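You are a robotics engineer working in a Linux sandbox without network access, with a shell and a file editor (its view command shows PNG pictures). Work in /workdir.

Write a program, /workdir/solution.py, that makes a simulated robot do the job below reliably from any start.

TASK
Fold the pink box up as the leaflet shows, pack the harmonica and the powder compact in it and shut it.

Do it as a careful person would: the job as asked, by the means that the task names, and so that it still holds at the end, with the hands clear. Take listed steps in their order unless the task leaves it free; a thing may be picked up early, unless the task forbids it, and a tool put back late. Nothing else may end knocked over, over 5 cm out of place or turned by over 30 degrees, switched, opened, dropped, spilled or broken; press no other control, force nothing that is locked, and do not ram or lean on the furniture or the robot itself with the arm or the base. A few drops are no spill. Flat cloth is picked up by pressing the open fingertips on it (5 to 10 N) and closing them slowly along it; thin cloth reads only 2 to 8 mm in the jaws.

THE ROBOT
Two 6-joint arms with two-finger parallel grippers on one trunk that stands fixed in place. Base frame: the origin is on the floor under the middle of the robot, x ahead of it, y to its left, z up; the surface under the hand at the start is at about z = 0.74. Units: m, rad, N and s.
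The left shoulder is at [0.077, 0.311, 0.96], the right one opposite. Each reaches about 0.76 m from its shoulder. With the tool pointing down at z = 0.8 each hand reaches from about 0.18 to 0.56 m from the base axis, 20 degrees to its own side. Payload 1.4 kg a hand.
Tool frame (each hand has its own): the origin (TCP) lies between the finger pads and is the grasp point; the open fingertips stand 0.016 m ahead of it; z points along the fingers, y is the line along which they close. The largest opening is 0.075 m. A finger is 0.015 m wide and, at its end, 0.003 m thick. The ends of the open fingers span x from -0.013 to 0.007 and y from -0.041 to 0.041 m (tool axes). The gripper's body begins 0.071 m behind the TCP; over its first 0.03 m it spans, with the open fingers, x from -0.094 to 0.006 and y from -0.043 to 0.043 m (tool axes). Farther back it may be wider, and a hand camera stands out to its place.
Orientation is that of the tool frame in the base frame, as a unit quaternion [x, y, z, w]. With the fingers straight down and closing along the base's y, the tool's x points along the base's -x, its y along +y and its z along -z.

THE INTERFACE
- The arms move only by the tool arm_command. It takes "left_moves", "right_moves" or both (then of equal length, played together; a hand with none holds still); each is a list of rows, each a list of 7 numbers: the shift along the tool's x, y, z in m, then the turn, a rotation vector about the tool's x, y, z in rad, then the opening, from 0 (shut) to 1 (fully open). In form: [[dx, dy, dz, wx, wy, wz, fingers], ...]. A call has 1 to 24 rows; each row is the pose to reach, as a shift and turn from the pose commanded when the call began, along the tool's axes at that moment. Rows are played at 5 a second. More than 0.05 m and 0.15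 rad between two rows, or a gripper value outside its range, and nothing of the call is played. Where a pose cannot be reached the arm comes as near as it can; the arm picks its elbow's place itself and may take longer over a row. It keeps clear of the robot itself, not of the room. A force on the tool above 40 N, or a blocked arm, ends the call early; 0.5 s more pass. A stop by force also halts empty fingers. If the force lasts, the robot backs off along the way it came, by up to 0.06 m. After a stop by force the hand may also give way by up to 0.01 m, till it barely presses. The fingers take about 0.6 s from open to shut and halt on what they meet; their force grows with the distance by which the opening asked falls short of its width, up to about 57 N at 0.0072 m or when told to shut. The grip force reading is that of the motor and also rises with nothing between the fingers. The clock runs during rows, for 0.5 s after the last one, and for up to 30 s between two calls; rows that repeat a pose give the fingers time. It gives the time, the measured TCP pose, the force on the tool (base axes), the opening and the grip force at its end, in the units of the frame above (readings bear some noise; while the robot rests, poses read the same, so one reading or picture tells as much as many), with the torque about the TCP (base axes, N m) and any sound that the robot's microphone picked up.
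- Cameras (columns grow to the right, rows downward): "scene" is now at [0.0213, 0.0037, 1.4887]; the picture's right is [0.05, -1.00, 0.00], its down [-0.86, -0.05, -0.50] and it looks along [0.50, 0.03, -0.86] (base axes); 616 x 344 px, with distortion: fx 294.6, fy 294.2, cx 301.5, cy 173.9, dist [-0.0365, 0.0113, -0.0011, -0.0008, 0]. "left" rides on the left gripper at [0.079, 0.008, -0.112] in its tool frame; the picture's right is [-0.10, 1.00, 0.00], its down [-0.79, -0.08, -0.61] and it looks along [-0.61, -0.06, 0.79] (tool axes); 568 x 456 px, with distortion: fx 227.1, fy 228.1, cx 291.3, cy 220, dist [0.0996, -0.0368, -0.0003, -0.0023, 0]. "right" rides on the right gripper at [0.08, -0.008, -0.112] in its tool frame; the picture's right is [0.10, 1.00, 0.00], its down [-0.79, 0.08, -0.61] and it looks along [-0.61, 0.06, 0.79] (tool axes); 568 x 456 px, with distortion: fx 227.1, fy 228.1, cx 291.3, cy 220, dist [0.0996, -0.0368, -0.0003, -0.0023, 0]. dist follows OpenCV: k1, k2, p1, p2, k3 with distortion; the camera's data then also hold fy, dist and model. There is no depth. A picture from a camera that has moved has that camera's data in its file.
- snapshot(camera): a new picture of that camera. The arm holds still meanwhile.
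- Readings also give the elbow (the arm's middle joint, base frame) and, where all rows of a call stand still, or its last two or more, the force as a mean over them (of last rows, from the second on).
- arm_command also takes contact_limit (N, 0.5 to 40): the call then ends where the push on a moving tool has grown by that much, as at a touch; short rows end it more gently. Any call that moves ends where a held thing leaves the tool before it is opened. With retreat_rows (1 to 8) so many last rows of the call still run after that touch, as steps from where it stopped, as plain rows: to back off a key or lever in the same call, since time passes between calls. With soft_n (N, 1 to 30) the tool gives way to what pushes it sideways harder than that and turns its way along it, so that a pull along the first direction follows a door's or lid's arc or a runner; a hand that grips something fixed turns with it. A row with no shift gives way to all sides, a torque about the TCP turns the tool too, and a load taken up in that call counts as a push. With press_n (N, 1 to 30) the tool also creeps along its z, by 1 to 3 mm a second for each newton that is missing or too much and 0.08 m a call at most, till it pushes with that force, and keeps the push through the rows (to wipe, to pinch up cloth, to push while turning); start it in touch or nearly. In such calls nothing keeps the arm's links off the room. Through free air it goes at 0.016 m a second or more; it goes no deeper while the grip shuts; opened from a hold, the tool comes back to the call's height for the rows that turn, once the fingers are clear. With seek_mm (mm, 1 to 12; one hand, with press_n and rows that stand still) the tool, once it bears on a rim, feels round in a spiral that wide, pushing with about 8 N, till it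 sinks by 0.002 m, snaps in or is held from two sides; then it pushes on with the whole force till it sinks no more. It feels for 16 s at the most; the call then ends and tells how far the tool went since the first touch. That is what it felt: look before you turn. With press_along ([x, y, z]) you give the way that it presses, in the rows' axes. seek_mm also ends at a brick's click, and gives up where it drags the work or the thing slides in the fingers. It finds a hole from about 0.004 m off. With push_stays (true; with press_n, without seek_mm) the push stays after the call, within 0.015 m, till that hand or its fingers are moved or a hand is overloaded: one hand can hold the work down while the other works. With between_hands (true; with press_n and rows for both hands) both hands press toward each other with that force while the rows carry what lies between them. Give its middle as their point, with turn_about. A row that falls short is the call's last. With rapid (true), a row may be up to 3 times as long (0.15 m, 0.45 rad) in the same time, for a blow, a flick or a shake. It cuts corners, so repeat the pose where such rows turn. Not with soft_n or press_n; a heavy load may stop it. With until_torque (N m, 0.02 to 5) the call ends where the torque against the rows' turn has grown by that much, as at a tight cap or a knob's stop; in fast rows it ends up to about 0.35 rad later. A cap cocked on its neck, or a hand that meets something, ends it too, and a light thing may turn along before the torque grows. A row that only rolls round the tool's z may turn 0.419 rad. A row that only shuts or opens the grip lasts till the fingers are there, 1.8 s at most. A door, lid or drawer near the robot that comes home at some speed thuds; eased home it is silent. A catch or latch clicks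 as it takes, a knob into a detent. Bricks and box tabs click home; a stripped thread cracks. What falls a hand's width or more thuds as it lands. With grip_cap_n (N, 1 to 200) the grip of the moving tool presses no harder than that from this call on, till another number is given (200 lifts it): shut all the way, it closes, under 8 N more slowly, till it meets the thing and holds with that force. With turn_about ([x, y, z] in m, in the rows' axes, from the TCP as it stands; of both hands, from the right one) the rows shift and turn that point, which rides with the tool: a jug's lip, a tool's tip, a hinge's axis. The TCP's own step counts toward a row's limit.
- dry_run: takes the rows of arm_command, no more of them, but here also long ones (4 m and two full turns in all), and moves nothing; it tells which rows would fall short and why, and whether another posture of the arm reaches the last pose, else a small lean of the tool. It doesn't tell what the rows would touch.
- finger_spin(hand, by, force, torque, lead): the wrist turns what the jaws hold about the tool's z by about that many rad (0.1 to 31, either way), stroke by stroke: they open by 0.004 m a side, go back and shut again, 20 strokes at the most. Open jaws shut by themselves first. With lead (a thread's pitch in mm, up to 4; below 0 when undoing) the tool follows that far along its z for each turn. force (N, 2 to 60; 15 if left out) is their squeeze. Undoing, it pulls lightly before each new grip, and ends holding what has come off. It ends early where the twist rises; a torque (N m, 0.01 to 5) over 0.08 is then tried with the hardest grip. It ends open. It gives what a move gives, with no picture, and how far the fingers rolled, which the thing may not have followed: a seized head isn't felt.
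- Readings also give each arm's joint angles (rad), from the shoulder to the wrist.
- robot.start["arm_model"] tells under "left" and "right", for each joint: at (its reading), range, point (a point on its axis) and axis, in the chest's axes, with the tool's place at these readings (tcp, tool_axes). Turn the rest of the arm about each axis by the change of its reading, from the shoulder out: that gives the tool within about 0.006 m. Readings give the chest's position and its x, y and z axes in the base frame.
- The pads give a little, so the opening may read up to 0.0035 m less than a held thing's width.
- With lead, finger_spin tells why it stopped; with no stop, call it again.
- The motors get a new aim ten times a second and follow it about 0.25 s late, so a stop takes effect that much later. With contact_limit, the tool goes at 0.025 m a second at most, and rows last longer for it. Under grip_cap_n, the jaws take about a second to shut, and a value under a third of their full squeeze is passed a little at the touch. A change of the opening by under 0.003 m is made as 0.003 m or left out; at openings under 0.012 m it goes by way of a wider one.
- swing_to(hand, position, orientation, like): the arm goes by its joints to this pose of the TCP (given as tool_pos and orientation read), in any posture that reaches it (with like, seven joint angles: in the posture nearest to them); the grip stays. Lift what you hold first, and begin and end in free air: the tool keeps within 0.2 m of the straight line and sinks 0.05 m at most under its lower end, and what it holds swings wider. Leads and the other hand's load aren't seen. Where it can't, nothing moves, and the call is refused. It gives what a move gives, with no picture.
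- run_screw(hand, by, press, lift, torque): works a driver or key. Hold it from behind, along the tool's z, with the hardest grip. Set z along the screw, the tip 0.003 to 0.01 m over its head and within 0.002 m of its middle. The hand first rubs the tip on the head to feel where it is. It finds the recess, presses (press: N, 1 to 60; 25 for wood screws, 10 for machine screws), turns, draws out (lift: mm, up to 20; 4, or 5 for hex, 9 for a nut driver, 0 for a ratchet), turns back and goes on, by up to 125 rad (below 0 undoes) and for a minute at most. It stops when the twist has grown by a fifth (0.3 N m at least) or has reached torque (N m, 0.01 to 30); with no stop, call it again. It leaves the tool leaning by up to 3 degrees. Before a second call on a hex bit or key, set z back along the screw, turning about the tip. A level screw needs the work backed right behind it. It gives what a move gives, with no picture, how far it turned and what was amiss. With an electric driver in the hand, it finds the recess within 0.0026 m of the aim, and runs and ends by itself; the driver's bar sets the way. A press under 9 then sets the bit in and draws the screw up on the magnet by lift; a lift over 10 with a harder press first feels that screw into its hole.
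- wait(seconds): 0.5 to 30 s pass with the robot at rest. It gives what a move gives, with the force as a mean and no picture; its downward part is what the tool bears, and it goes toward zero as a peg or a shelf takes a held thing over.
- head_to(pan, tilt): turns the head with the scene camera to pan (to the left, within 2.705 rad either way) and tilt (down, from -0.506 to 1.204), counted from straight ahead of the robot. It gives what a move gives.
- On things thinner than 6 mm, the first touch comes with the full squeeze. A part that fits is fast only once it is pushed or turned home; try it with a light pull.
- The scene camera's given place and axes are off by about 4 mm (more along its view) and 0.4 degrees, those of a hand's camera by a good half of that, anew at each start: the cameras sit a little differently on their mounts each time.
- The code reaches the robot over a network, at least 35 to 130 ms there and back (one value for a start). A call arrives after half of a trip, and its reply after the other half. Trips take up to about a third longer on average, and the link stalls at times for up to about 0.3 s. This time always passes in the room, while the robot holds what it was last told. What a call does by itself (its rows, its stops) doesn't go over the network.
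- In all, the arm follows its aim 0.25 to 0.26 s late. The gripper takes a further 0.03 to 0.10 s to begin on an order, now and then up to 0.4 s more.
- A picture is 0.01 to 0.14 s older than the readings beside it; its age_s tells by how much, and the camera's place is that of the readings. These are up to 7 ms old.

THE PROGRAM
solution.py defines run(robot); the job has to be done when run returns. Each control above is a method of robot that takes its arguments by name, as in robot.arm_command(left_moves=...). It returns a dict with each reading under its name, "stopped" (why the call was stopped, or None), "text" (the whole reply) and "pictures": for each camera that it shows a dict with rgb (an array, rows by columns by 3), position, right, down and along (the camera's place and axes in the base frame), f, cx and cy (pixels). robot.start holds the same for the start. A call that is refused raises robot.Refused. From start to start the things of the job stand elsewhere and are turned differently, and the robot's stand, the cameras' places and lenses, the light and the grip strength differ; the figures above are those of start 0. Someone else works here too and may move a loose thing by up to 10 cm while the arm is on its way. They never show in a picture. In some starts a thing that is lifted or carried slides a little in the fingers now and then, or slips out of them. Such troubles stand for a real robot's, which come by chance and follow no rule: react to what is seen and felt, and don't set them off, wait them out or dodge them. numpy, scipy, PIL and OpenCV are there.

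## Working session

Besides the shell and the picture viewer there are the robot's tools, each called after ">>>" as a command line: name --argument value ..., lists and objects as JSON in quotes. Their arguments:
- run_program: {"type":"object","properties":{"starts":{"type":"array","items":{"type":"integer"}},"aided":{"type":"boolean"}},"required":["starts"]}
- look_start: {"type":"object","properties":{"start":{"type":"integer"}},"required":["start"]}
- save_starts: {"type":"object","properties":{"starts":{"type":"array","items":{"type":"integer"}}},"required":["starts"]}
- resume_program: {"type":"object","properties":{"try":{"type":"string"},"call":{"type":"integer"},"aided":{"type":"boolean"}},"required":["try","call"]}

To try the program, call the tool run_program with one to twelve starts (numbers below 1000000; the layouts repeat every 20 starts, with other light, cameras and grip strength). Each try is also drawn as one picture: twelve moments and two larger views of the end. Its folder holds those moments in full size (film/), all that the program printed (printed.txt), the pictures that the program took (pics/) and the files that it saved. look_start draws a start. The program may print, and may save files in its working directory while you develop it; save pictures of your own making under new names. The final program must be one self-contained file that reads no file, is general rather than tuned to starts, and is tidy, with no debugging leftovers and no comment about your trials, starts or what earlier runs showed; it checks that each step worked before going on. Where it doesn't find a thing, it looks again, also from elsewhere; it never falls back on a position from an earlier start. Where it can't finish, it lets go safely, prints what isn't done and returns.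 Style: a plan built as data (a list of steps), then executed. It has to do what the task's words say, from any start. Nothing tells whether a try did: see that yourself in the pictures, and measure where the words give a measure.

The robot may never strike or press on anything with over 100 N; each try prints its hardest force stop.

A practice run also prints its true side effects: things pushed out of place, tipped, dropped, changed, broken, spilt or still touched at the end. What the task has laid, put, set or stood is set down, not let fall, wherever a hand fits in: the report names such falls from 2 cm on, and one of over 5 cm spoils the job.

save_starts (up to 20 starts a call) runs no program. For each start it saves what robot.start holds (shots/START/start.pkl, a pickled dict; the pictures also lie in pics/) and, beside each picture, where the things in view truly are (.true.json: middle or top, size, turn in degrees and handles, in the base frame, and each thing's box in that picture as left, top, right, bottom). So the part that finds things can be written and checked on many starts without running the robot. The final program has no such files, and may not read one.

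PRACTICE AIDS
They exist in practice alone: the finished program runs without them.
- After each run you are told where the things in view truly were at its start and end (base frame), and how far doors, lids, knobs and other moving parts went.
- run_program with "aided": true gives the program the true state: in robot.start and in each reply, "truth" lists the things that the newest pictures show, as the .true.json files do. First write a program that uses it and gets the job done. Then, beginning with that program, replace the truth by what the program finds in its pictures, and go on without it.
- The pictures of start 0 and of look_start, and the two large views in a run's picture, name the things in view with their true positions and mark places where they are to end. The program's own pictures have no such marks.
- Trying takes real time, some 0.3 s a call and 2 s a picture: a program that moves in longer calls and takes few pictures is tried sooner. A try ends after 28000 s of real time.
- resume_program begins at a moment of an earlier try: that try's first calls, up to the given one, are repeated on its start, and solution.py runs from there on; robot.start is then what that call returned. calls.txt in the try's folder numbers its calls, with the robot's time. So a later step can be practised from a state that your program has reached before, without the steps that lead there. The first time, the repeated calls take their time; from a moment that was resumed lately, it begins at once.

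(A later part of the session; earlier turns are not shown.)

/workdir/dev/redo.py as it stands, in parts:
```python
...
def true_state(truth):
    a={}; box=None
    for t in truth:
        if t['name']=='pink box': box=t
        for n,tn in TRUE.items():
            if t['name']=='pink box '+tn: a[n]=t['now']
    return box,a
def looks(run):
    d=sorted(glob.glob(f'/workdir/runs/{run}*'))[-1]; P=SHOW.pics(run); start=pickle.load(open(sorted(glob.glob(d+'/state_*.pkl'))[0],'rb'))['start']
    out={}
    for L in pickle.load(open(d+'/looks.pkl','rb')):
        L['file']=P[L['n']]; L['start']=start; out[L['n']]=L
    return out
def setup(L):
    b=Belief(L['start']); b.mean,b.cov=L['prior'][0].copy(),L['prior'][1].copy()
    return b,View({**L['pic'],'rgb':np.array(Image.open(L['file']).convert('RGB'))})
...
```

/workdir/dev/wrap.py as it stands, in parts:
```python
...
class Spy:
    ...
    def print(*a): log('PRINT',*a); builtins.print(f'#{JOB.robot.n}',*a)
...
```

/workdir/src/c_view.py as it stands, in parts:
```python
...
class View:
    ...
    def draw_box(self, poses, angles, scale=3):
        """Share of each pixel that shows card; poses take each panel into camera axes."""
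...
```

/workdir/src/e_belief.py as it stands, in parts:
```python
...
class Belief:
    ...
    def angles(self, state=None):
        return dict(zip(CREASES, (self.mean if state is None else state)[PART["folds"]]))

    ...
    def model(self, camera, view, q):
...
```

```bash
cd /workdir && for s in 43 47 48 51 53 54 55 57 58 59; do echo "-- $s"; grep -E "^== [567] |pinch_up|Trouble|REJECT|evidence|likeliest" runs/097_start$s/log.txt | awk '/^== 7/{exit} {print}' | cut -c1-150; done | head -150
```

```text
-- 43
== 5 fold the near side up @62 t=88.4
#92 pinch_up:5 l at [-33  41  22] off [ 10   1 -25] o [-1 -3 -1] F [-3  5  1] gap 0.0 g45
    likeliest_fold 68
#96 l(16, 230) REJECTED box(395,-21,20) err[-28.2 -13.    8.1] s-=14/68
#97 s(20, 44) REJECTED box(395,-21,20) err[-28.2 -13.    8.1] s-=14/68
PRINT Trouble while trying to fold the near side up: the box is not where it was
    likeliest_fold 14
#149 pinch_up:5 l at [-51  49  61] off [-8  9 15] o [2 2 0] F [ 3 -4 10] gap 12.5 g18
    evidence 0.99
== 6 fold the far side up @156 t=250.3
#177 pinch_up:5 l at [33 49 24] off [-10   4 -22] o [0 4 0] F [1 1 2] gap 0.0 g0
    likeliest_fold 74
#181 l(22, 170) REJECTED box(350,-42,35) err[ 31.6  15.  -10.1] s+=14/74
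#182 s(49, 302) REJECTED box(350,-42,35) err[ 31.6  15.  -10.1] s+=14/74
PRINT Trouble while trying to fold the far side up: the box is not where it was
    likeliest_fold 8
#232 pinch_up:5 l at [40 48 39] off [-3  3 -8] o [0 1 1] F [0 0 6] gap 2.3 g25
    evidence 0.98
-- 47
== 5 fold the near side up @50 t=70.8
#80 pinch_up:5 l at [-30  35  24] off [ 15  -6 -21] o [-3 -4 -1] F [-4  2  0] gap 0.0 g18
    likeliest_fold 8
#102 pinch_up:5 l at [-31  35  22] off [ 13  -5 -24] o [-3 -4 -1] F [-4  2  2] gap 0.0 g25
    likeliest_fold 14
#124 pinch_up:5 l at [-30  33  24] off [ 13  -7 -22] o [-3 -4 -2] F [-7  4  2] gap 0.0 g15
    likeliest_fold 26
#132 pinch_up:5 l at [-31  34  25] off [ 12  -6 -21] o [-3 -4 -1] F [-4  2  1] gap 0.0 g21
PRINT Trouble while trying to fold the near side up: the side- panel does not stay up
    likeliest_fold 20
PRINT Trouble while trying to fold the near side up: the left arm was stopped: stopped in row 4 (left hand): the force on the tool passed its limit at
-- 48
== 5 fold the near side up @49 t=68.6
#79 pinch_up:5 l at [-33  37  23] off [ 10  -3 -23] o [-2 -3 -2] F [-3  4  1] gap 0.0 g12
    likeliest_fold 32
#101 pinch_up:5 l at [-32  36  22] off [ 11  -4 -24] o [-2 -3 -2] F [-3  3  1] gap 0.0 g13
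    likeliest_fold 62
#105 l(22, 222) REJECTED box(391,22,14) err[-26.   -7.2   6.5] s-=20/62
#109 pinch_up:5 l at [-32  36  23] off [ 11  -4 -23] o [-2 -3 -2] F [-5  5  1] gap 0.0 g16
    likeliest_fold 62
#117 pinch_up:5 l at [-33  36  24] off [ 11  -5 -22] o [-2 -3 -1] F [1 0 1] gap 0.0 g7
PRINT Trouble while trying to fold the near side up: the side- panel does not stay up
    likeliest_fold 20
#169 pinch_up:5 l at [-35  44  53] off [8 4 7] o [ 0 -1 -1] F [0 5 9] gap 2.2 g28
    evidence 0.94
== 6 fold the far side up @176 t=279.9
#197 pinch_up:5 l at [47 50 61] off [ 4  5 14] o [ 1 -2  1] F [-3  2 14] gap 8.5 g19
    evidence 0.98
-- 51
== 5 fold the near side up @50 t=72.6
#80 pinch_up:5 l at [-33  38  25] off [ 10  -2 -22] o [-1 -3 -2] F [-4  5  1] gap 0.0 g45
    likeliest_fold 20
#102 pinch_up:5 l at [-33  39  23] off [ 11  -1 -23] o [-2 -3 -2] F [-4  4  1] gap 0.9 g0
    evidence -0.96
    likeliest_fold 20
#130 pinch_up:5 l at [-33  39  24] off [ 10  -1 -22] o [-1 -3 -2] F [-3  4  2] gap 0.0 g45
    likeliest_fold 68
#134 l(22, 279) REJECTED box(401,7,13) err[-29.6  -9.3   8. ] s-=20/68 fe-=0/-16 be-=0/-16
#138 pinch_up:5 l at [-34  40  23] off [ 10   0 -23] o [-1 -3 -2] F [ 1 -1 -1] gap 0.0 g0
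PRINT Trouble while trying to fold the near side up: the side- panel does not stay up
    likeliest_fold -4
#190 pinch_up:5 l at [-48  50  63] off [-4 10 16] o [ 2  2 -1] F [ 1  2 11] gap 7.6 g24
    evidence 0.94
== 6 fold the far side up @200 t=324.1
#221 pinch_up:5 l at [30 54 22] off [-13   9 -24] o [2 5 0] F [ 0 -1  1] gap 0.0 g4
    likeliest_fold 44
#225 l(6, 169) REJECTED box(369,-3,27) err[32.2  7.1 -8.9] s+=13/44 fe-=-8/-17 s-=70/87 be-=-8/-17
#226 s(42, 289) REJECTED box(369,-3,27) err[32.2  7.1 -8.9] s+=13/44 fe-=-8/-17 s-=70/87 be-=-8/-17
PRINT Trouble while trying to fold the far side up: the box is not where it was
    likeliest_fold 8
#258 pinch_up:5 l at [33 53 26] off [-10   8 -20] o [1 4 0] F [0 0 2] gap 0.0 g28
    likeliest_fold 68
#262 l(24, 174) REJECTED box(343,-16,36) err[24.  13.1 -8.9] fe-=-8/-17 s+=18/68 s-=70/87 be-=-8/-17
#263 s(84, 280) REJECTED box(343,-16,36) err[24.  13.1 -8.9] fe-=-8/-17 s+=18/68 s-=70/87 be-=-8/-17
PRINT Trouble while trying to fold the far side up: the box is not where it was
-- 53
== 5 fold the near side up @49 t=70.8
#79 pinch_up:5 l at [-34  39  25] off [ 10  -1 -21] o [-1 -3 -2] F [-4  5  1] gap 0.0 g0
    likeliest_fold 14
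#101 pinch_up:5 l at [-34  40  24] off [  9   0 -22] o [-1 -3 -2] F [-1  3  1] gap 0.0 g0
    likeliest_fold 26
#123 pinch_up:5 l at [-58  53  60] off [-14  13  14] o [ 4  3 -1] F [-2  1  9] gap 12.8 g18
    evidence 0.95
== 6 fold the far side up @133 t=213.5
#154 pinch_up:5 l at [51 57 58] off [ 8 12 11] o [ 2 -3  3] F [ 0  6 10] gap 15.5 g17
    evidence 0.99
-- 54
== 5 fold the near side up @48 t=68.1
#78 pinch_up:5 l at [-34  39  23] off [ 10  -1 -23] o [-2 -3 -2] F [-3  3  0] gap 0.0 g14
    likeliest_fold 14
#100 pinch_up:5 l at [-34  40  25] off [ 10   0 -22] o [-1 -3 -2] F [-3  4  2] gap 0.0 g42
    likeliest_fold 56
#122 pinch_up:5 l at [-33  37  24] off [ 11  -3 -22] o [-1 -3 -1] F [-5  4  2] gap 0.0 g42
    likeliest_fold 62
#129 pinch_up:5 l at [-32  38  24] off [ 12  -3 -21] o [-2 -3 -1] F [-5  4  1] gap 0.0 g12
PRINT Trouble while trying to fold the near side up: the side- panel does not stay up
    likeliest_fold 14
#181 pinch_up:5 l at [-57  50  64] off [-13  10  18] o [3 3 0] F [-5  7 15] gap 7.3 g22
    evidence 0.97
== 6 fold the far side up @188 t=298.4
#209 pinch_up:5 l at [48 50 61] off [ 5  5 15] o [ 1 -3  2] F [-2  1 12] gap 9.2 g20
    evidence 0.99
-- 55
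== 5 fold the near side up @62 t=94.6
#92 pinch_up:5 l at [-33  38  23] off [ 10  -2 -23] o [-2 -3 -2] F [-2  2  1] gap 0.0 g0
    likeliest_fold 68
#96 l(20, 227) REJECTED box(395,5,16) err[-25.4  -9.4   7.3] s-=15/68
#100 pinch_up:5 l at [-33  38  24] off [ 10  -2 -22] o [-2 -3 -2] F [ 1 -2  0] gap 0.0 g0
    likeliest_fold 68
#104 l(23, 226) REJECTED box(395,5,16) err[-26.1  -2.6   8.6] s-=15/68
#108 pinch_up:5 l at [-34  37  22] off [  9  -3 -24] o [-2 -3 -2] F [ 2 -5 -2] gap 0.0 g0
    likeliest_fold 68
#112 l(25, 230) REJECTED box(395,5,16) err[-27.   -2.6   9.1] s-=15/68
#116 pinch_up:5 l at [-33  37  25] off [ 10  -3 -21] o [-2 -3 -2] F [0 0 0] gap 0.4 g0
PRINT Trouble while trying to fold the near side up: the side- panel does not stay up
    likeliest_fold 14
#168 pinch_up:5 l at [-61  52  61] off [-18  12  15] o [4 4 0] F [-3 -1  8] gap 12.7 g18
    evidence 0.92
== 6 fold the far side up @175 t=290.5
#192 l(44, 131) REJECTED box(394,4,16) err[ 0.  -1.3  0.4] s+=13/14 s-=73/87
#197 pinch_up:5 l at [50 55 56] off [ 7 10 10] o [ 2 -2  3] F [-1  6 11] gap 17.9 g18
    evidence 1.0
-- 57
== 5 fold the near side up @52 t=68.7
#82 pinch_up:5 l at [-33  36  24] off [ 10  -4 -23] o [-2 -3 -2] F [-2  2  0] gap 0.0 g27
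    likeliest_fold 50
#104 pinch_up:5 l at [-33  36  25] off [ 12  -5 -21] o [-2 -4 -2] F [-3  4  1] gap 0.0 g46
    likeliest_fold 62
#112 pinch_up:5 l at [-35  38  24] off [ 12  -4 -21] o [-2 -3 -2] F [ 1 -1  0] gap 0.0 g0
    likeliest_fold 26
#134 pinch_up:5 l at [-68  44  64] off [-22   2  19] o [2 5 0] F [-4  2 11] gap 9.3 g27
    evidence 0.96
== 6 fold the far side up @141 t=215.7
#144 l(4, 206) REJECTED box(404,7,13) err[ 5.1 -3.4  0. ] fe-=-22/-17 be-=-22/-17
PRINT Trouble while trying to fold the far side up: the left arm was stopped: stopped in row 4 (left hand): the arm was blocked (hand on something out
    likeliest_fold -4
#207 pinch_up:5 l at [53 55 58] off [10 10 12] o [ 2 -3  2] F [ 1  8 12] gap 16.3 g17
    evidence 0.91
-- 58
== 5 fold the near side up @53 t=70.9
#83 pinch_up:5 l at [-33  38  26] off [ 10  -2 -21] o [-2 -3 -2] F [-7  7  3] gap 0.0 g0
    likeliest_fold 20
#105 pinch_up:5 l at [-40  46  61] off [ 3  6 14] o [ 1  1 -1] F [ 3  1 10] gap 4.6 g18
    evidence 0.98
== 6 fold the far side up @112 t=169.0
#133 pinch_up:5 l at [50 53 60] off [ 7  8 14] o [ 2 -3  2] F [-1  1 12] gap 11.3 g20
    evidence 0.87
-- 59
== 5 fold the near side up @52 t=69.7
#82 pinch_up:5 l at [-32  37  26] off [ 11  -3 -21] o [-2 -4 -2] F [-4  4  2] gap 0.0 g0
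```

```bash
cd /workdir && grep -h "pinch_up" runs/07[5-9]*/log.txt runs/08[0-3]*/log.txt | awk '{print $(NF-1), $NF}' | sort | uniq -c | sort -k2 -n | awk '{printf "%s:%s/%s  ", $1,$2,$3}'; echo; grep "pinch_up" runs/07[5-9]*/log.txt runs/08[0-3]*/log.txt | awk '$(NF-1)>3 || $(NF-1)<1.5'
```

```text
1:1.8/g55  1:1.8/g57  2:1.8/g58  1:1.9/g42  1:1.9/g47  2:1.9/g52  2:1.9/g57  5:1.9/g55  1:2.0/g45  1:2.0/g49  1:2.0/g53  1:2.0/g54  1:2.0/g60  2:2.0/g47  2:2.0/g57  3:2.0/g51  1:2.1/g27  1:2.1/g34  1:2.1/g37  1:2.1/g48  1:2.1/g49  1:2.1/g53  2:2.1/g58  3:2.1/g55  1:2.2/g20  1:2.2/g25  1:2.2/g28  1:2.2/g30  1:2.2/g37  1:2.2/g52  1:2.2/g54  1:2.2/g57  1:2.3/g17  1:2.3/g20  1:2.4/g24  2:2.4/g22  1:2.5/g14  1:2.5/g15  1:2.5/g16  1:2.5/g20  2:2.6/g12  1:2.7/g12  1:35.0/g0  1:38.2/g5  
runs/083_start21/log.txt:#109 pinch_up:5 l at [118  44  28] off [0 0 0] o [0 0 0] F [ 1 -2 -1] gap 35.0 g0
runs/083_start24/log.txt:#107 pinch_up:5 l at [115  46  26] off [0 0 0] o [0 0 0] F [-1  1  0] gap 38.2 g5
```

```bash
cd /workdir && for s in 21 24; do echo "-- $s"; awk '/^== 6/{p=1} /^== 7/{p=0} p' runs/083_start$s/log.txt | cut -c1-170 | head -42; done
```

```text
-- 21
== 6 fold the far side up @88 t=130.4
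#90 fold_lying:3 l at [70 45 49] off [1 0 1] o [0 0 0] F [-5  5  1] gap 74.7 g0
#91 l(237, 241) box(371,-9,25) err[-0.1 -0.9 -1. ]
#92 touch_down:2 l at [69 46 14] off [-1  1 -1] o [0 0 0] F [-5  8  0] gap 74.7 g0
#93 touch_down:4 l at [72 46  0] off [ 2  1 -3] o [ 1 -1  0] F [-4  2 25] gap 74.2 g0
#94 pry_up:9 l at [71 45  1] off [ 1  0 -2] o [ 0 -1  0] F [-3  4 24] gap 66.1 g16
#95 pry_up:14 l at [69 46 -1] off [-4  1 -4] o [0 1 0] F [ 1  0 24] gap 62.5 g10
#96 pry_up:16 l at [78 44  5] off [ 5 -1  2] o [ 0 -1  0] F [ 0  0 12] gap 74.5 g0
#97 pry_up:17 l at [70 44 17] off [ 0 -1  2] o [0 0 0] F [-4  5  1] gap 75.0 g0
#98 touch_down:2 l at [69 45 16] off [-1  0  1] o [0 0 0] F [-5  6  1] gap 75.0 g0
#99 touch_down:4 l at [73 44  1] off [ 3 -1 -2] o [ 0 -1  0] F [ 1 -3 26] gap 75.0 g1
#100 pry_up:9 l at [72 43  1] off [ 2 -2 -2] o [ 0 -1  0] F [ 2 -4 24] gap 64.6 g15
#101 pry_up:14 l at [70 45  0] off [-2  0 -3] o [ 0  1 -1] F [ 2 -2 26] gap 60.4 g10
#102 pry_up:16 l at [79 43  5] off [ 6 -2  2] o [-1 -1  0] F [ 1  2 10] gap 74.5 g0
#103 pry_up:17 l at [70 45 15] off [0 0 0] o [0 0 0] F [-5  8  2] gap 75.0 g0
#104 pry_up:20 l at [69 46 48] off [0 1 0] o [0 0 0] F [-6  7  0] gap 75.0 g0
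#105 l(175, 196) box(371,-8,24) err[-0.  -1.4 -0.1] s+=12/12
#106 touch_down:2 l at [148  47  35] off [ 1  2 -3] o [0 0 0] F [ 2 -2 -1] gap 75.0 g0
#107 touch_down:4 l at [149  43  18] off [ 1 -2  5] o [0 0 0] F [ 3 -4  2] gap 75.0 g0
  #108 STOP stopped in row 5 (right hand): the force on the tool passed its limit at 40 N (the readings are from after the stop); the commanded pose is now the me
  #109 swing_to left [ 1.  1. -0.]
#109 pinch_up:5 l at [118  44  28] off [0 0 0] o [0 0 0] F [ 1 -2 -1] gap 35.0 g0
PRINT Trouble while trying to fold the far side up: the left arm was stopped: stopped in row 5 (right hand): the force on the tool passed its limit at 40 N (the readings 
#110 let_go:7 l at [118  45  16] off [1 1 1] o [0 0 0] F [-1  1  0] gap 67.0 g0
#111 let_go:8 l at [117  72 124] off [ 0 -1 -1] o [0 0 0] F [ 2 -5  1] gap 67.0 g0
#113 let_go:7 r at [ -12 -170    6] off [0 0 0] o [0 0 0] F [ 3 -1  1] gap 0.0 g0
#114 let_go:8 r at [ -13 -198  121] off [-1  2 -4] o [0 1 0] F [-8  2 -1] gap 0.0 g0
#116 s(322, 131) box(363,-12,27) err[-0.6 -1.3 -0.4]
#118 touch_down:2 r at [  -9 -169   15] off [1 1 0] o [0 0 0] F [0 0 1] gap 0.0 g0
#119 touch_down:4 r at [  -9 -171    2] off [ 1 -1 -1] o [-1  0  0] F [-1 -1 23] gap 0.0 g0
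#121 fold_lying:3 l at [68 44 57] off [-1 -1  1] o [0 0 0] F [-2  3  2] gap 75.0 g0
#122 l(183, 210) box(363,-12,27) err[-0.4 -1.7 -0.6]
#123 touch_down:2 l at [68 44 15] off [-2 -1  0] o [0 0 0] F [0 0 1] gap 75.0 g0
#124 touch_down:4 l at [70 45  0] off [ 0  0 -3] o [ 0 -1 -1] F [-2  0 26] gap 74.7 g0
#125 pry_up:9 l at [70 44  1] off [ 0 -1 -2] o [ 0 -1  0] F [-2  3 24] gap 66.2 g15
#126 pry_up:14 l at [69 45  0] off [-4  0 -3] o [-1  2 -1] F [ 2 -2 23] gap 61.4 g9
#127 pry_up:16 l at [77 43  5] off [ 4 -2  2] o [-1 -1  0] F [ 1  1 10] gap 74.2 g0
#128 pry_up:17 l at [70 47 15] off [0 2 0] o [0 0 0] F [-3  8  1] gap 74.6 g0
#129 touch_down:2 l at [70 47 15] off [0 2 0] o [0 0 0] F [-3  3  1] gap 74.6 g0
#130 touch_down:4 l at [72 48  0] off [ 2  3 -3] o [ 1 -1  0] F [-3  1 27] gap 74.2 g0
#131 pry_up:9 l at [72 47  1] off [ 2  2 -2] o [ 1 -1  0] F [ 0 -3 26] gap 64.9 g15
#132 pry_up:14 l at [70 46  0] off [-3  1 -3] o [0 1 0] F [ 1 -1 22] gap 58.1 g8
-- 24
== 6 fold the far side up @86 t=128.8
#88 fold_lying:3 l at [70 46 47] off [ 1  1 -1] o [0 0 0] F [-5  5  1] gap 74.9 g0
#89 l(199, 204) box(374,52,14) err[ 0.2 -2.  -0.1]
#90 touch_down:2 l at [70 45 15] off [0 0 0] o [0 0 0] F [-1  0  1] gap 74.9 g0
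#91 touch_down:4 l at [71 45  2] off [ 1  0 -1] o [ 1 -1  0] F [-3  1 27] gap 74.5 g0
#92 pry_up:9 l at [71 44  2] off [ 1 -1 -1] o [ 0 -1  0] F [-1  0 26] gap 66.6 g14
#93 pry_up:14 l at [72 45 -1] off [-1  0 -4] o [-1  1  0] F [ 2 -1 25] gap 58.7 g9
#94 pry_up:16 l at [84 42  6] off [11 -3  3] o [-1 -2  0] F [1 3 9] gap 74.2 g0
#95 pry_up:17 l at [71 45 14] off [ 1  0 -1] o [0 0 0] F [-5  5  1] gap 74.9 g0
#96 touch_down:2 l at [70 45 16] off [0 0 1] o [0 0 0] F [ 1 -1  0] gap 74.9 g0
#97 touch_down:4 l at [72 44  2] off [ 2 -1 -1] o [ 0 -1  0] F [-2 -2 26] gap 74.2 g0
#98 pry_up:9 l at [71 43  2] off [ 1 -2 -1] o [ 0 -1  0] F [ 0  0 26] gap 66.2 g15
#99 pry_up:14 l at [75 42  0] off [ 2 -3 -3] o [-1  0  0] F [ 2  2 22] gap 55.1 g17
#100 pry_up:16 l at [85 42  6] off [12 -3  3] o [-1 -3  0] F [ 3  0 10] gap 74.5 g0
#101 pry_up:17 l at [69 46 15] off [-1  1  0] o [0 0 0] F [-7  6  1] gap 74.9 g0
#102 pry_up:20 l at [69 46 48] off [0 1 0] o [0 0 0] F [-5  5  0] gap 74.9 g0
#103 l(153, 178) box(375,53,14) err[ 0.5 -2.3 -0.2] s+=14/13
#104 touch_down:2 l at [148  45  40] off [1 0 2] o [0 0 0] F [ 6 -6 -2] gap 74.9 g0
#105 touch_down:4 l at [147  44  18] off [ 0 -1  4] o [0 0 0] F [-5  5  3] gap 74.9 g0
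  #106 STOP stopped in row 4 (right hand): the force on the tool passed its limit at 40 N (the readings are from after the stop); the commanded pose is now the me
  #107 swing_to left [0. 1. 0.]
#107 pinch_up:5 l at [115  46  26] off [0 0 0] o [0 0 0] F [-1  1  0] gap 38.2 g5
PRINT Trouble while trying to fold the far side up: the left arm was stopped: stopped in row 4 (right hand): the force on the tool passed its limit at 40 N (the readings 
#108 let_go:7 l at [113  45  17] off [-1 -1  4] o [0 0 0] F [-3  3  2] gap 69.8 g0
#109 let_go:8 l at [114  75 123] off [ 0 -1 -2] o [0 0 0] F [ 4 -3  0] gap 69.8 g0
#111 let_go:7 r at [ -13 -170    6] off [0 0 0] o [0 0 0] F [-1  1  0] gap 0.0 g0
#112 let_go:8 r at [ -15 -201  123] off [-2 -1 -2] o [0 0 0] F [-1  1 -2] gap 0.0 g0
#114 s(389, 455) box(365,50,17) err[ 1.4 -2.6 -0.4]
#116 touch_down:2 r at [ -10 -169   13] off [ 0  1 -2] o [0 0 0] F [-2  0  2] gap 0.0 g0
#117 touch_down:4 r at [ -11 -172    2] off [-1 -2 -1] o [-1  0  0] F [ 2  1 21] gap 0.0 g0
#119 fold_lying:3 l at [69 45 57] off [0 0 0] o [0 0 0] F [-2  1  1] gap 74.9 g0
#120 l(135, 166) box(365,50,17) err[-1.1 -3.  -0.5] s+=22/16
#121 touch_down:2 l at [69 46 15] off [-1  1  0] o [0 0 0] F [-4  3  2] gap 74.9 g0
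#122 touch_down:4 l at [71 45  2] off [ 1  0 -1] o [ 1 -1  0] F [ 0  1 27] gap 74.5 g0
#123 pry_up:9 l at [70 44  2] off [ 0 -1 -1] o [ 0 -1  0] F [ 1 -1 25] gap 63.4 g14
#124 pry_up:14 l at [70 44  0] off [-3 -1 -3] o [-1  1  0] F [ 2  0 23] gap 55.4 g8
#125 pry_up:16 l at [83 43  5] off [10 -2  2] o [-1 -2  0] F [ 2 -1  9] gap 74.2 g0
#126 pry_up:17 l at [69 45 15] off [-1  0  0] o [0 0 0] F [-3  3  1] gap 74.5 g0
#127 touch_down:2 l at [69 46 14] off [-1  1 -1] o [0 0 0] F [-5  5  1] gap 74.5 g0
#128 touch_down:4 l at [72 44  2] off [ 2 -1 -1] o [ 0 -1  0] F [-2  0 26] gap 74.2 g0
#129 pry_up:9 l at [71 43  2] off [ 1 -2 -1] o [ 0 -1  0] F [-3  3 25] gap 63.0 g16
#130 pry_up:14 l at [71 42  1] off [-2 -3 -2] o [-1  1  0] F [ 1  0 22] gap 56.2 g8
```

```bash
cd /workdir && cat dev/redo.py; cat src/c_view.py; grep -c REJECTED runs/08[0-3]*/log.txt runs/079*/log.txt | tr '\n' ' '
```

```text
"""offline replay of looks: from redo import *; for L in looks(run): ..."""
import sys,glob,pickle,types,os; sys.path.insert(0,'/workdir/dev')
from PIL import Image
import show as SHOW
M=types.ModuleType('sol'); sys.modules['sol']=M; G=M.__dict__
exec(''.join(open(f).read() for f in sorted(glob.glob('/workdir/src/*.py'))),G); globals().update({k:v for k,v in G.items() if k[0]!='_'})
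np.set_printoptions(precision=1,suppress=True,linewidth=200,legacy='1.25')
TRUE={'side+':'right side','side-':'left side','front ear+':'right front ear','front ear-':'left front ear','back ear+':'right back ear','back ear-':'left back ear','front':'front wall','rim':'wall top','inner':'inner wall','back':'back wall','lid':'lid','flap':'lid flap','wing+':'right lid wing','wing-':'left lid wing'}
def true_state(truth):
    a={}; box=None
    for t in truth:
        if t['name']=='pink box': box=t
        for n,tn in TRUE.items():
            if t['name']=='pink box '+tn: a[n]=t['now']
    return box,a
def looks(run):
    d=sorted(glob.glob(f'/workdir/runs/{run}*'))[-1]; P=SHOW.pics(run); start=pickle.load(open(sorted(glob.glob(d+'/state_*.pkl'))[0],'rb'))['start']
    out={}
    for L in pickle.load(open(d+'/looks.pkl','rb')):
        L['file']=P[L['n']]; L['start']=start; out[L['n']]=L
    return out
def setup(L):
    b=Belief(L['start']); b.mean,b.cov=L['prior'][0].copy(),L['prior'][1].copy()
    return b,View({**L['pic'],'rgb':np.array(Image.open(L['file']).convert('RGB'))})
def overlay(b,view,L,out):
    im=np.clip(view.rgb,0,255).astype(np.uint8).copy(); poses,angles=b.model(L['camera'],view,L['q'])(b.mean)
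    cover=view.draw_box(poses,angles)[0]; im=cv2.resize(im,None,fx=2,fy=2); e=cv2.Canny(cv2.resize((cover*255).astype(np.uint8),None,fx=2,fy=2),80,160)>0; im[e]=(0,255,255)
    for p in view.match_edges(poses,angles,3)[1]: cv2.circle(im,tuple(np.round(p*2+.5).astype(int)),2,(0,0,255),-1)
    Image.fromarray(im).save(out)

# ---------------------------------------------------------------- pictures

def level_grid(centre, half, cell, height=0.0):
    """Points of a level rectangle, so high above the table; rows run along x, columns along y."""
    x, y = np.meshgrid(*[np.arange(c - h, c + h, cell) for c, h in zip(centre, half)], indexing="ij")
    return np.dstack([x, y, np.full(x.shape, TABLE + height)])


MAP_CELL = 0.004
MAP_POINTS = level_grid((0.4, 0), (0.4, 0.6), MAP_CELL)


def dark_tip(bright, near, half=14, zoom=8):
    """The pixel of the top of a dark wedge that rises from below to about the pixel `near`, or None."""
    size = 2 * half + 1
    patch = cv2.resize(cv2.getRectSubPix(bright, (size, size), tuple(map(float, near))), None,
                       fx=zoom, fy=zoom, interpolation=cv2.INTER_CUBIC)
    dark, light = np.percentile(patch, 3), np.median(patch[:half * zoom])
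    _, labels, stats, _ = cv2.connectedComponentsWithStats((patch < (dark + light) / 2).astype(np.uint8))
    if light < 1.4 * dark or len(stats) < 2:
        return None
    rows, columns = np.nonzero(labels == 1 + stats[1:, cv2.CC_STAT_AREA].argmax())
    top = columns[rows < rows.min() + 1.5 * zoom]
    if rows.min() == 0 or np.ptp(top) > 8 * zoom:
        return None
    return near + (np.array([top.mean() + 0.5, rows.min()]) / zoom - size / 2)


class View:
    """A picture without its lens distortion, and the colour maps that the fits use."""

    def __init__(self, picture):
        self.K = np.array([[picture["f"], 0, picture["cx"]], [0, picture["fy"], picture["cy"]], [0, 0, 1]])
        rgb = np.ascontiguousarray(picture["rgb"])
        self.height, self.width = rgb.shape[:2]
        maps = cv2.initUndistortRectifyMap(self.K, np.array(picture["dist"], float), None, self.K,
                                           (self.width, self.height), cv2.CV_32FC1)
        self.rgb = cv2.remap(rgb.astype(np.float32), *maps, cv2.INTER_CUBIC)
        self.inside = cv2.erode(cv2.remap(np.ones(rgb.shape[:2], np.uint8), *maps, cv2.INTER_NEAREST),
                                np.ones((5, 5)), borderValue=0)
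        r, g, b = gaussian_filter(self.rgb, (0.7, 0.7, 0)).transpose(2, 0, 1)
        self.pink = r + b - 2 * g
        self.yellow = (g - b) / (g + 25)
        self.teal = (g - r) / (g + r + 25)
        self.bright = (r + g + b) / 3
        self.redness = self.pink / (3 * self.bright + 30)
        self.place = (np.array([picture["right"], picture["down"], picture["along"]]).T,
                      np.array(picture["position"]))

    def pixels(self, points):
        """Pixels of points given in camera axes."""
        return points[..., :2] / np.maximum(points[..., 2:], 1e-6) * self.K.diagonal()[:2] + self.K[:2, 2]

    def sample(self, image, pixels):
        return map_coordinates(image, [pixels[..., 1], pixels[..., 0]], order=1, mode="constant")

    def from_above(self, image, place, points=MAP_POINTS):
        """An image as a map of these points; place is the camera's."""
        pixels = self.pixels((points - place[1]) @ place[0]).astype(np.float32)
        return cv2.remap(image.astype(np.float32), pixels, None, cv2.INTER_LINEAR)

    @cached_property
    def card_or_wood(self):
        """1 where the picture shows pink card, -1 where it shows the table, else 0."""
        card = (self.redness > 0.035 + 0.25 * self.yellow.clip(0)) & (self.yellow < 0.16) & (self.teal < -0.02)
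        wood = (self.redness < 0.04) & (self.yellow > 0.16) & (self.yellow < 0.42) & (self.teal < -0.035)
        return (card.astype(np.float32) - wood) * self.inside

    def beyond_wood(self, image):
        """A colour map, counted from the value that it has on the table."""
        wood = self.card_or_wood < 0
        return image - np.median(image[wood] if wood.any() else image)

    def steel(self):
        """How much each pixel looks like bare metal, from 0 to 1."""
        pale = np.clip(-self.beyond_wood(self.yellow) / 0.06 - 0.3, 0, 1)
        return pale * (self.redness < 0.035) * np.where(self.bright > 55, 1, 0.6) * (self.teal < 0.03) * self.inside

    def enamel(self):
        """How much each pixel looks like green enamel, from 0 to 1."""
        return np.clip(self.beyond_wood(self.teal) / 0.05 - 0.8, 0, 1) * (self.bright > 30) * self.inside

    def paint(self, canvas, corners, value, scale):
        """Fills the outline of a convex body whose corners are given in camera axes (mm)."""
        ahead, behind = corners[corners[:, 2] >= 15], corners[corners[:, 2] < 15]
        if not len(ahead):
            return
        cuts = [a + (b - a) * (15 - a[2]) / (b[2] - a[2]) for a in ahead for b in behind]
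        pixels = (self.pixels(np.vstack([ahead, *cuts])) + 0.5) * scale - 0.5
        cv2.fillConvexPoly(canvas, cv2.convexHull(np.round(pixels * 4).astype(np.int32)), value, cv2.LINE_8, 2)

    def draw_box(self, poses, angles, scale=3):
        """Share of each pixel that shows card; poses take each panel into camera axes."""
        canvas = np.zeros((self.height * scale, self.width * scale), np.uint8)
        flat = {"base": True}
        for name in CREASES:
            flat[name] = flat[PANELS[name][0]] and abs(angles[name]) < 4
        shown = [all(flat[name] for name in needs) for _, needs in GAPS]
        for lying in (True, False):
            for name, (R, t) in poses.items():
                for piece in PANELS[name][3] if flat[name] == lying else ():
                    corners = np.array([(u, v, w) for u, v in piece for w in (0, CARD)])
                    self.paint(canvas, corners @ R.T + t, 255, scale)
            R, t = poses["base"]
            for (gap, _), show in zip(GAPS, shown) if lying else ():
                if show:
                    self.paint(canvas, np.array([(u, v, CARD) for u, v in gap]) @ R.T + t, 0, scale)
        cover = cv2.resize(canvas, (self.width, self.height), interpolation=cv2.INTER_AREA) / np.float32(255)
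        return cover, np.array(shown + [True])

    def match_edges(self, poses, angles, reach):
        """Seeks the box's outline within `reach` pixels of where the poses put it.

        Returns the numbers of the edge samples found, their pixels and normals, and how many are in plain view."""
        cover, shown = self.draw_box(poses, angles)
        cover = gaussian_filter(cover, 0.9)
        R, t = (np.array([pose[i] for pose in poses.values()])[EDGE_PANEL] for i in (0, 1))
        points = np.einsum("nij,nj->ni", R, EDGE_POINT) + t
        at = self.pixels(points)
        along = self.pixels(points + np.einsum("nij,nj->ni", R, EDGE_TANGENT)) - at
        stretch = np.linalg.norm(along, axis=1) + 1e-9
        normal = along[:, ::-1] * (1, -1) / stretch[:, None]
        step = self.sample(cover, at - normal) - self.sample(cover, at + normal)
        normal *= np.where(step < 0, -1, 1)[:, None]
        keep = (points[:, 2] > 30) & shown[EDGE_GAP] & (self.sample(self.inside, at) > 0)
        keep &= np.where(EDGE_GAP >= 0, abs(step) > 0.08, abs(step) > 0.6) & (stretch > 0.15)
        index = np.flatnonzero(keep)
        at, normal, gap = at[index], normal[index], EDGE_GAP[index] >= 0

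        def profile(image, half):
            return self.sample(image, at[:, None] + normal[:, None] * np.arange(-half, half + 0.1, 0.5)[:, None])

        unhidden = (abs(profile(self.card_or_wood, 4)[:, [0, -1]]) > 0.5).all(1)
        pattern = profile(cover, 4)
        card = pattern[:, None] > 0.9
        pattern = pattern - pattern.mean(1, keepdims=True)
        size = (pattern ** 2).sum(1, keepdims=True) + 1e-6
        pink, yellow, bright, inside = (np.lib.stride_tricks.sliding_window_view(profile(image, reach + 4), 17, 1)
                                        for image in (self.pink, self.yellow, self.bright, self.inside))
        gain = np.einsum("nsk,nk->ns", pink, pattern) / size
        likeness = gain * np.sqrt(size / (17 * pink.var(2) + 1e-3))
        on_wood = (yellow[..., -3] - yellow[..., 2] > 0.09) & (bright[..., -3] > 0.4 * bright[..., 2])
        in_card = ((pink > 20) | ~card).all(2)
        good = (likeness > 0.75) & (gain > 25) & (inside.min(2) > 0) & np.where(gap[:, None], in_card, on_wood)
        best = np.where(good, gain, 0).argmax(1)
        rows = np.arange(len(best))
        found = good[rows, best] & (best > 0) & (best < gain.shape[1] - 1)
        best = best.clip(1, gain.shape[1] - 2)
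        a, b, c = (gain[rows, best + k] for k in (-1, 0, 1))
        found &= (b >= a) & (b >= c)
        shift = (best + 0.5 * (a - c) / np.minimum(a - 2 * b + c, -1e-6)) / 2 - reach
        return index[found], (at + normal * shift[:, None])[found], normal[found], unhidden.sum()

    def fit(self, model, mean, cov, reaches):
        """Iterated Kalman update of a state; model(state) gives the panel poses in camera axes and the angles.

        Returns the new mean and covariance, the edge samples that agree with it, and how many are in plain view."""
        state, prior, sigma = mean.copy(), np.linalg.inv(cov), np.sqrt(cov.diagonal())
        info, agree, sought = prior, np.zeros(0, int), 0
        for reach in reaches:
            index, pixels, normal, sought = self.match_edges(*model(state), reach)
            if len(index) < 8:
                break

            def misses(x):
                poses = model(x)[0].values()
                R, t = (np.array([pose[i] for pose in poses])[EDGE_PANEL[index]] for i in (0, 1))
                return ((self.pixels(np.einsum("nij,nj->ni", R, EDGE_POINT[index]) + t) - pixels) * normal).sum(1)

            miss = misses(state)
            slope = np.array([misses(state + 1e-3 * e) - miss for e in np.diag(sigma)]).T / (1e-3 * sigma)
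            change = np.zeros(len(state))
            for spread in reach * np.array([0.6, 0.4, 0.25, 0.2, 0.2]):
                weight = 1 / (1 + ((miss + slope @ change) / spread) ** 2) ** 2 / (1 + spread) ** 2
                info = prior + slope.T @ (slope * weight[:, None])
                change = -np.linalg.solve(info, slope.T @ (weight * miss) + prior @ (state - mean))
            state = state + change
            agree = index[abs(miss + slope @ change) < 1.0]
        return state, np.linalg.inv(info), agree, sought

runs/080_start16/log.txt:0 runs/081_start0/log.txt:0 runs/081_start12/log.txt:0 runs/081_start14/log.txt:0 runs/081_start16/log.txt:0 runs/081_start2/log.txt:2 runs/081_start3/log.txt:0 runs/081_start6/log.txt:0 runs/081_start7/log.txt:0 runs/082_start12/log.txt:0 runs/083_start20/log.txt:0 runs/083_start21/log.txt:0 runs/083_start22/log.txt:0 runs/083_start24/log.txt:0 runs/083_start25/log.txt:0 runs/083_start26/log.txt:0 runs/083_start29/log.txt:2 runs/083_start30/log.txt:0 runs/083_start32/log.txt:0 runs/083_start36/log.txt:0 runs/079_start16/log.txt:0 runs/079_start3/log.txt:15 runs/079_start8/log.txt:2 
```

```bash
cd /workdir && cat > dev/e12.py <<'E'
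from redo import *
import time
rows=[]
for run in sys.argv[1:]:
    for n,L in looks(run).items():
        if not L['agree']: continue
        b,v=setup(L); b.mean=L['mean']
        box,a=true_state(L['truth'])
        if not box: continue
        err=(b.mean[:3]-[*box['centre'][:2],np.radians(box['yaw'])])*[1000,1000,57.3]
        cover=v.draw_box(*b.model(L['camera'],v,L['q'])(b.mean),scale=1)[0]>0.5
        s=v.card_or_wood
        near=cv2.dilate(cover.astype(np.uint8),np.ones((31,31)))>0
        known=(cover&(s!=0)).sum()+1
        e=b.angles(); da=max([abs(a[k]-e[k]) for k in a]+[0])
        print(run,n,L['camera'][0],'%.3f %.3f'%((cover&(s<0)).sum()/known,(near&~cover&(s>0)).sum()/known),known,'%.0f %.0f da %.0f'%(np.hypot(*err[:2]),abs(err[2]),da),flush=True)
E
cd dev; export OMP_NUM_THREADS=1; (python3 e12.py 097_start43 097_start48 097_start51 097_start55 097_start57 097_start59 > /tmp/a1.txt &  python3 e12.py 083_start30 083_start32 081_start7 083_start29 097_start54 097_start58 > /tmp/a2.txt; wait); cat /tmp/a1.txt /tmp/a2.txt | wc -l; cat /tmp/a1.txt /tmp/a2.txt | sort -k4 -r -n | head -50
```

```text
638
097_start59 120 s 0.278 0.040 3409 42 12 da 72
097_start51 135 s 0.274 0.031 4573 31 10 da 43
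097_start59 109 s 0.177 0.067 3222 32 9 da 54
097_start48 106 s 0.171 0.046 5906 25 7 da 41
097_start55 113 s 0.152 0.059 3512 27 9 da 51
097_start55 105 s 0.151 0.059 3512 27 9 da 51
097_start55 97 s 0.150 0.058 3351 26 9 da 50
083_start29 238 s 0.098 0.014 7626 8 0 da 0
081_start7 379 r 0.094 0.030 41943 7 1 da 6
081_start7 22 r 0.081 0.034 34722 6 1 da 0
097_start58 293 l 0.058 0.039 37481 8 1 da 9
097_start43 336 r 0.055 0.058 26667 8 0 da 11
097_start43 469 l 0.050 0.001 46128 4 1 da 5
097_start43 239 l 0.050 0.003 52986 2 0 da 6
097_start57 214 l 0.049 0.008 52748 9 0 da 4
097_start58 409 l 0.048 0.002 49452 13 0 da 4
097_start58 388 l 0.048 0.003 48337 12 0 da 3
097_start58 360 l 0.048 0.004 49114 13 0 da 2
097_start58 430 l 0.047 0.003 48517 13 0 da 3
097_start58 423 l 0.047 0.003 48111 12 0 da 3
097_start58 416 l 0.047 0.003 48263 12 0 da 3
097_start58 381 l 0.047 0.003 48263 12 0 da 3
097_start43 462 l 0.046 0.000 46045 4 1 da 4
097_start43 427 l 0.045 0.000 45953 4 0 da 4
081_start7 24 r 0.045 0.023 47462 7 1 da 0
097_start57 311 r 0.044 0.067 25958 2 0 da 10
097_start43 455 l 0.044 0.000 45739 4 1 da 5
097_start43 156 l 0.044 0.013 48407 3 0 da 1
097_start43 420 l 0.042 0.000 45980 4 0 da 4
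081_start7 148 r 0.042 0.028 47368 6 0 da 4
097_start43 448 l 0.041 0.000 46278 5 1 da 4
097_start43 399 l 0.041 0.000 45881 4 0 da 5
081_start7 26 r 0.039 0.018 56282 6 1 da 0
097_start59 182 l 0.036 0.019 53518 3 1 da 72
097_start58 112 l 0.033 0.014 51293 11 0 da 3
097_start58 374 l 0.032 0.011 61782 12 0 da 10
097_start58 277 r 0.032 0.076 26116 13 0 da 11
097_start55 319 r 0.032 0.071 27662 4 0 da 11
097_start55 175 l 0.032 0.010 46704 4 0 da 16
097_start43 377 l 0.032 0.004 59718 5 0 da 4
083_start30 390 r 0.032 0.007 41304 2 0 da 6
097_start58 352 l 0.031 0.012 62505 13 0 da 4
097_start43 413 l 0.031 0.004 59808 5 0 da 9
083_start32 453 s 0.031 0.000 3154 3 0 da 6
097_start58 332 l 0.030 0.009 61883 13 0 da 2
083_start30 396 s 0.030 0.000 4061 5 1 da 6
081_start7 126 r 0.030 0.007 57587 5 1 da 3
097_start43 248 r 0.029 0.007 54898 1 1 da 4
097_start57 255 r 0.028 0.004 46590 5 1 da 4
097_start57 141 l 0.028 0.014 47698 6 0 da 5
```

```bash
cd /workdir && awk '/^== 8/{p=1} /^== 11/{p=0} p' runs/097_start58/log.txt | cut -c1-170 | grep -v "pry_up\|let_go"; echo; awk '/^== 7/{p=1} /^== 11/{p=0} p' runs/097_start59/log.txt | cut -c1-170 | grep -v "pry_up\|let_go"
```

```text
== 8 lift the inner wall's edge @163 t=249.1
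#171 lift_edge:3 r at [ -21 -130   48] off [-1  1  0] o [0 0 0] F [-3 -1  1] gap 74.8 g0
#172 r(110, 228) box(380,19,19) err[-12.1   3.1   0.8] fe+=-6/-16 s+=66/87
#173 touch_down:2 r at [ -20 -129   14] off [ 0  0 -1] o [0 0 0] F [ 0 -1  2] gap 74.8 g0
#174 touch_down:4 r at [ -22 -133    0] off [-2 -4 -3] o [-2  0  0] F [ 5  1 20] gap 74.8 g0
#179 touch_down:2 r at [ -19 -128   13] off [ 1  1 -2] o [0 0 0] F [ 5  1 -2] gap 75.1 g0
#180 touch_down:4 r at [ -24 -132    0] off [-4 -2 -3] o [-2  1  0] F [ 1  2 19] gap 74.5 g0
== 9 fold the far front ear in @185 t=283.9
#190 touch_down:2 l at [ 34 255  14] off [-1  0 -1] o [0 0 0] F [0 1 2] gap 0.0 g36
#191 touch_down:4 l at [ 33 255   2] off [-2  0 -1] o [0 0 0] F [ 3 -1 18] gap 0.0 g37
#194 fold_ear:12 r at [  89 -110   77] off [-1  0 -6] o [0 0 0] F [11  1  0] gap 44.9 g0
#195 r(127, 232) box(379,21,19) err[-10.8   2.    0.3] fe+=-6/-16 s+=66/87 inner=20/25 be+=-7/-17
#196 fold_ear:14 r at [  98 -108   48] off [9 3 6] o [ 0 -2  0] F [5 1 3] gap 44.9 g0
#197 fold_ear:15 r at [  83 -111   41] off [ 0 -1 -2] o [0 0 0] F [ 6  0 -1] gap 0.0 g35
#199 fold_ear:16 r at [ 73 -37  46] off [ 1 -1  2] o [0 0 0] F [-5 -3 -1] gap 0.0 g36
#200 fold_ear:19 r at [ 46 -76 127] off [ 0 -1 -3] o [0 0 0] F [ 0  1 -2] gap 45.2 g0
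PRINT Trouble while trying to fold the far front ear in: the front ear+ slipped from the jaws
#205 s(270, 367) box(377,21,18) err[-10.2   1.5   0.6]
#207 touch_down:2 l at [ 35 254  16] off [ 0 -1  1] o [0 0 0] F [-1  0  2] gap 0.0 g36
#208 touch_down:4 l at [ 34 256   1] off [-1  1 -2] o [0 0 0] F [ 1  0 17] gap 0.0 g37
#211 fold_ear:12 r at [  88 -110   77] off [-1  0 -5] o [0 1 0] F [5 0 1] gap 45.2 g0
#212 r(128, 238) box(377,21,18) err[-9.5  3.4  1.1] fe+=-6/-16 inner=20/26 s+=66/87 be+=-6/-16
#213 fold_ear:14 r at [  90 -111   45] off [1 0 3] o [0 0 0] F [0 0 1] gap 45.2 g0
#214 fold_ear:15 r at [  84 -110   42] off [ 1  1 -1] o [0 0 0] F [7 1 0] gap 2.0 g50
#216 fold_ear:16 r at [ 70 -39  44] off [-2 -3  1] o [-1  0  2] F [-7 -4  0] gap 2.0 g50
#217 fold_ear:19 r at [ 46 -77 129] off [ 0 -1 -1] o [0 0 0] F [-1  0 -3] gap 45.2 g0
#218 r(122, 185) box(377,21,18) err[-6.3  1.5  0.7] fe+=86/86 s+=83/86 be+=-6/-16 inner=20/26
== 10 fold the near front ear in @218 t=352.0
#220 fold_ear:12 r at [ -88 -110   82] off [ 0  0 -1] o [0 0 0] F [0 1 2] gap 45.2 g0
#221 r(91, 144) box(377,21,18) err[-9.3  1.3  0.7] inner=20/26 be+=-6/-16
#222 fold_ear:14 r at [ -88 -110   42] off [ 0  0 -1] o [0 0 0] F [1 0 2] gap 45.2 g0
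#223 fold_ear:15 r at [ -84 -111   42] off [-1  0 -1] o [0 1 0] F [-3  1  0] gap 2.0 g50
#225 fold_ear:16 r at [-72 -36  43] off [-1  1  0] o [ 0  0 -1] F [ 4  3 -1] gap 2.0 g50
#226 fold_ear:19 r at [-44 -75 127] off [ 0  0 -1] o [0 0 0] F [ 4  1 -1] gap 44.9 g0
#227 r(179, 248) box(377,21,18) err[-10.5   0.8   0.6] fe-=86/86 be+=-6/-16 inner=20/26

== 7 keep the blank in reach @182 t=278.2
== 8 lift the inner wall's edge @188 t=290.1
#190 lift_edge:3 r at [ -21 -130   49] off [-1  0  1] o [0 0 0] F [-1 -1  1] gap 74.2 g0
#191 r(162, 233) box(370,22,19) err[-2.4  3.  -0.6] fe-=0/-17 s-=16/88
#192 touch_down:2 r at [ -20 -129   16] off [0 0 1] o [0 0 0] F [1 1 2] gap 74.2 g0
#193 touch_down:4 r at [ -21 -132    2] off [-1 -3 -1] o [-2  0  0] F [ 0  0 22] gap 74.0 g0
#198 touch_down:2 r at [ -22 -130   14] off [-2 -1 -1] o [0 0 0] F [ 5  1 -2] gap 75.1 g0
#199 touch_down:4 r at [ -22 -132    2] off [-2 -3 -1] o [-2  1  0] F [ 1  2 21] gap 74.8 g0
== 9 fold the far front ear in @204 t=315.2
#209 touch_down:2 l at [ 33 256  16] off [-2  1  1] o [0 0 0] F [0 1 2] gap 0.0 g44
#210 touch_down:4 l at [ 35 256   2] off [ 0  1 -1] o [0 0 0] F [ 2  0 19] gap 0.0 g45
#213 fold_ear:12 r at [  86 -109   78] off [-3  1 -5] o [0 1 0] F [-3  0 -2] gap 45.1 g0
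#214 r(113, 181) box(367,27,18) err[-4.4  3.2  0.4] inner=21/24 be-=0/-17 fe-=0/-17
#215 fold_ear:14 r at [  89 -108   46] off [1 2 3] o [0 0 0] F [ 2 -1  2] gap 45.1 g0
#216 fold_ear:15 r at [  84 -110   38] off [ 1  1 -5] o [0 0 0] F [5 1 0] gap 2.2 g58
#218 fold_ear:16 r at [ 62 -43  43] off [-10  -7   0] o [-2  3  5] F [-1 -3  1] gap 2.2 g58
#219 fold_ear:19 r at [ 44 -77 128] off [ 0 -2 -1] o [0 0 0] F [ 0  1 -2] gap 45.1 g0
#220 r(168, 174) box(357,26,16) err[1.6 0.6 0.1] fe+=82/85 be-=1/-17
== 10 fold the near front ear in @220 t=347.7
#222 fold_ear:12 r at [ -88 -110   82] off [ 0  1 -1] o [0 0 0] F [ 0 -1  4] gap 45.1 g0
#223 r(75, 166) box(357,26,16) err[-0.4  0.8  0.1] fe-=0/-17 s-=16/88
#224 fold_ear:14 r at [ -89 -110   43] off [0 1 0] o [0 0 0] F [0 0 1] gap 45.1 g0
#225 fold_ear:15 r at [ -83 -111   42] off [-1  0 -1] o [0 0 0] F [-2  0  1] gap 0.0 g43
#227 fold_ear:16 r at [-72 -38  43] off [ 0 -1 -1] o [0 0 0] F [ 2  2 -1] gap 0.0 g43
#228 fold_ear:19 r at [-45 -75 129] off [ 0  0 -1] o [0 0 0] F [ 4  1 -1] gap 45.1 g0
PRINT Trouble while trying to fold the near front ear in: the front ear- slipped from the jaws
#233 s(286, 379) box(357,26,16) err[-2.5 -0.1  0.2]
#236 s(218, 318) box(357,26,16) err[-2.4 -0.1  0.3] fe-=0/-17 s-=16/88 be-=1/-17
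#237 touch_down:2 l at [ 23 165  15] off [-2  0  0] o [0 0 0] F [0 0 1] gap 0.0 g44
#238 touch_down:4 l at [ 23 166   3] off [-2  1  0] o [0 0 0] F [ 4 -2  5] gap 0.0 g44
#239 touch_down:2 r at [ -41 -118   16] off [-1  2  1] o [0 0 0] F [1 0 1] gap 0.0 g40
#240 touch_down:4 r at [ -41 -120    3] off [-1  0  0] o [0 0 0] F [ 1  0 13] gap 0.0 g41
#241 both[ 2 -3 -7] l at [ 32 155   3] off [ 2 -2  0] o [0 0 0] F [-2  4  6] gap 0.0 g44
#241 both[  5  -3 -13] r at [ -26 -131    3] off [-6  0  0] o [0 1 0] F [-10   2  14] gap 0.0 g41
#242 both[ 2 -2 -7] l at [ 33 155   3] off [ 3 -2  0] o [0 0 0] F [-3  4  7] gap 0.0 g45
#242 both[  6  -3 -13] r at [ -25 -131    3] off [-4  0  0] o [0 1 0] F [-9  2 14] gap 0.0 g41
#243 both[0 0 0] l at [ 32 156   3] off [-1  1  0] o [0 0 0] F [-2  1  1] gap 0.0 g44
#243 both[0 0 0] r at [ -25 -129    7] off [0 2 3] o [1 0 0] F [1 0 1] gap 0.0 g41
#244 both[0 0 0] l at [ 32 157  64] off [1 1 0] o [0 0 0] F [-1 -1 -3] gap 0.0 g44
#244 both[0 0 0] r at [ -25 -129   67] off [0 0 0] o [0 0 0] F [-1  0 -3] gap 0.0 g41
#245 s(206, 296) box(372,22,18) err[-2.7  0.  -0.2] fe-=0/-17 s-=16/88 be-=1/-17
#253 touch_down:2 l at [ 33 255  15] off [-2  0  0] o [0 0 0] F [-1  1  2] gap 0.0 g45
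#254 touch_down:4 l at [ 35 256   1] off [ 0  1 -2] o [0 0 0] F [ 2  0 18] gap 0.0 g44
#256 fold_ear:12 r at [ -89 -111   82] off [-1  0 -1] o [0 0 0] F [1 0 3] gap 44.8 g0
#257 r(77, 155) box(372,22,18) err[-1.7  1.5 -0.1] fe-=0/-17 s-=16/88
#258 fold_ear:14 r at [ -90 -111   41] off [-1 -1 -2] o [0 0 0] F [-1 -1  2] gap 44.8 g0
#259 fold_ear:15 r at [ -84 -111   42] off [-1  0 -1] o [0 0 0] F [-3  0  0] gap 0.0 g45
#261 fold_ear:16 r at [-74 -37  43] off [-2 -1 -1] o [0 0 0] F [ 4  2 -1] gap 0.0 g45
#262 fold_ear:19 r at [-46 -76 128] off [ 0  0 -1] o [0 1 0] F [-2  0 -2] gap 45.1 g0
PRINT Trouble while trying to fold the near front ear in: the front ear- slipped from the jaws
PRINT GAVE UP 10
#267 final box(372,22,18)
```

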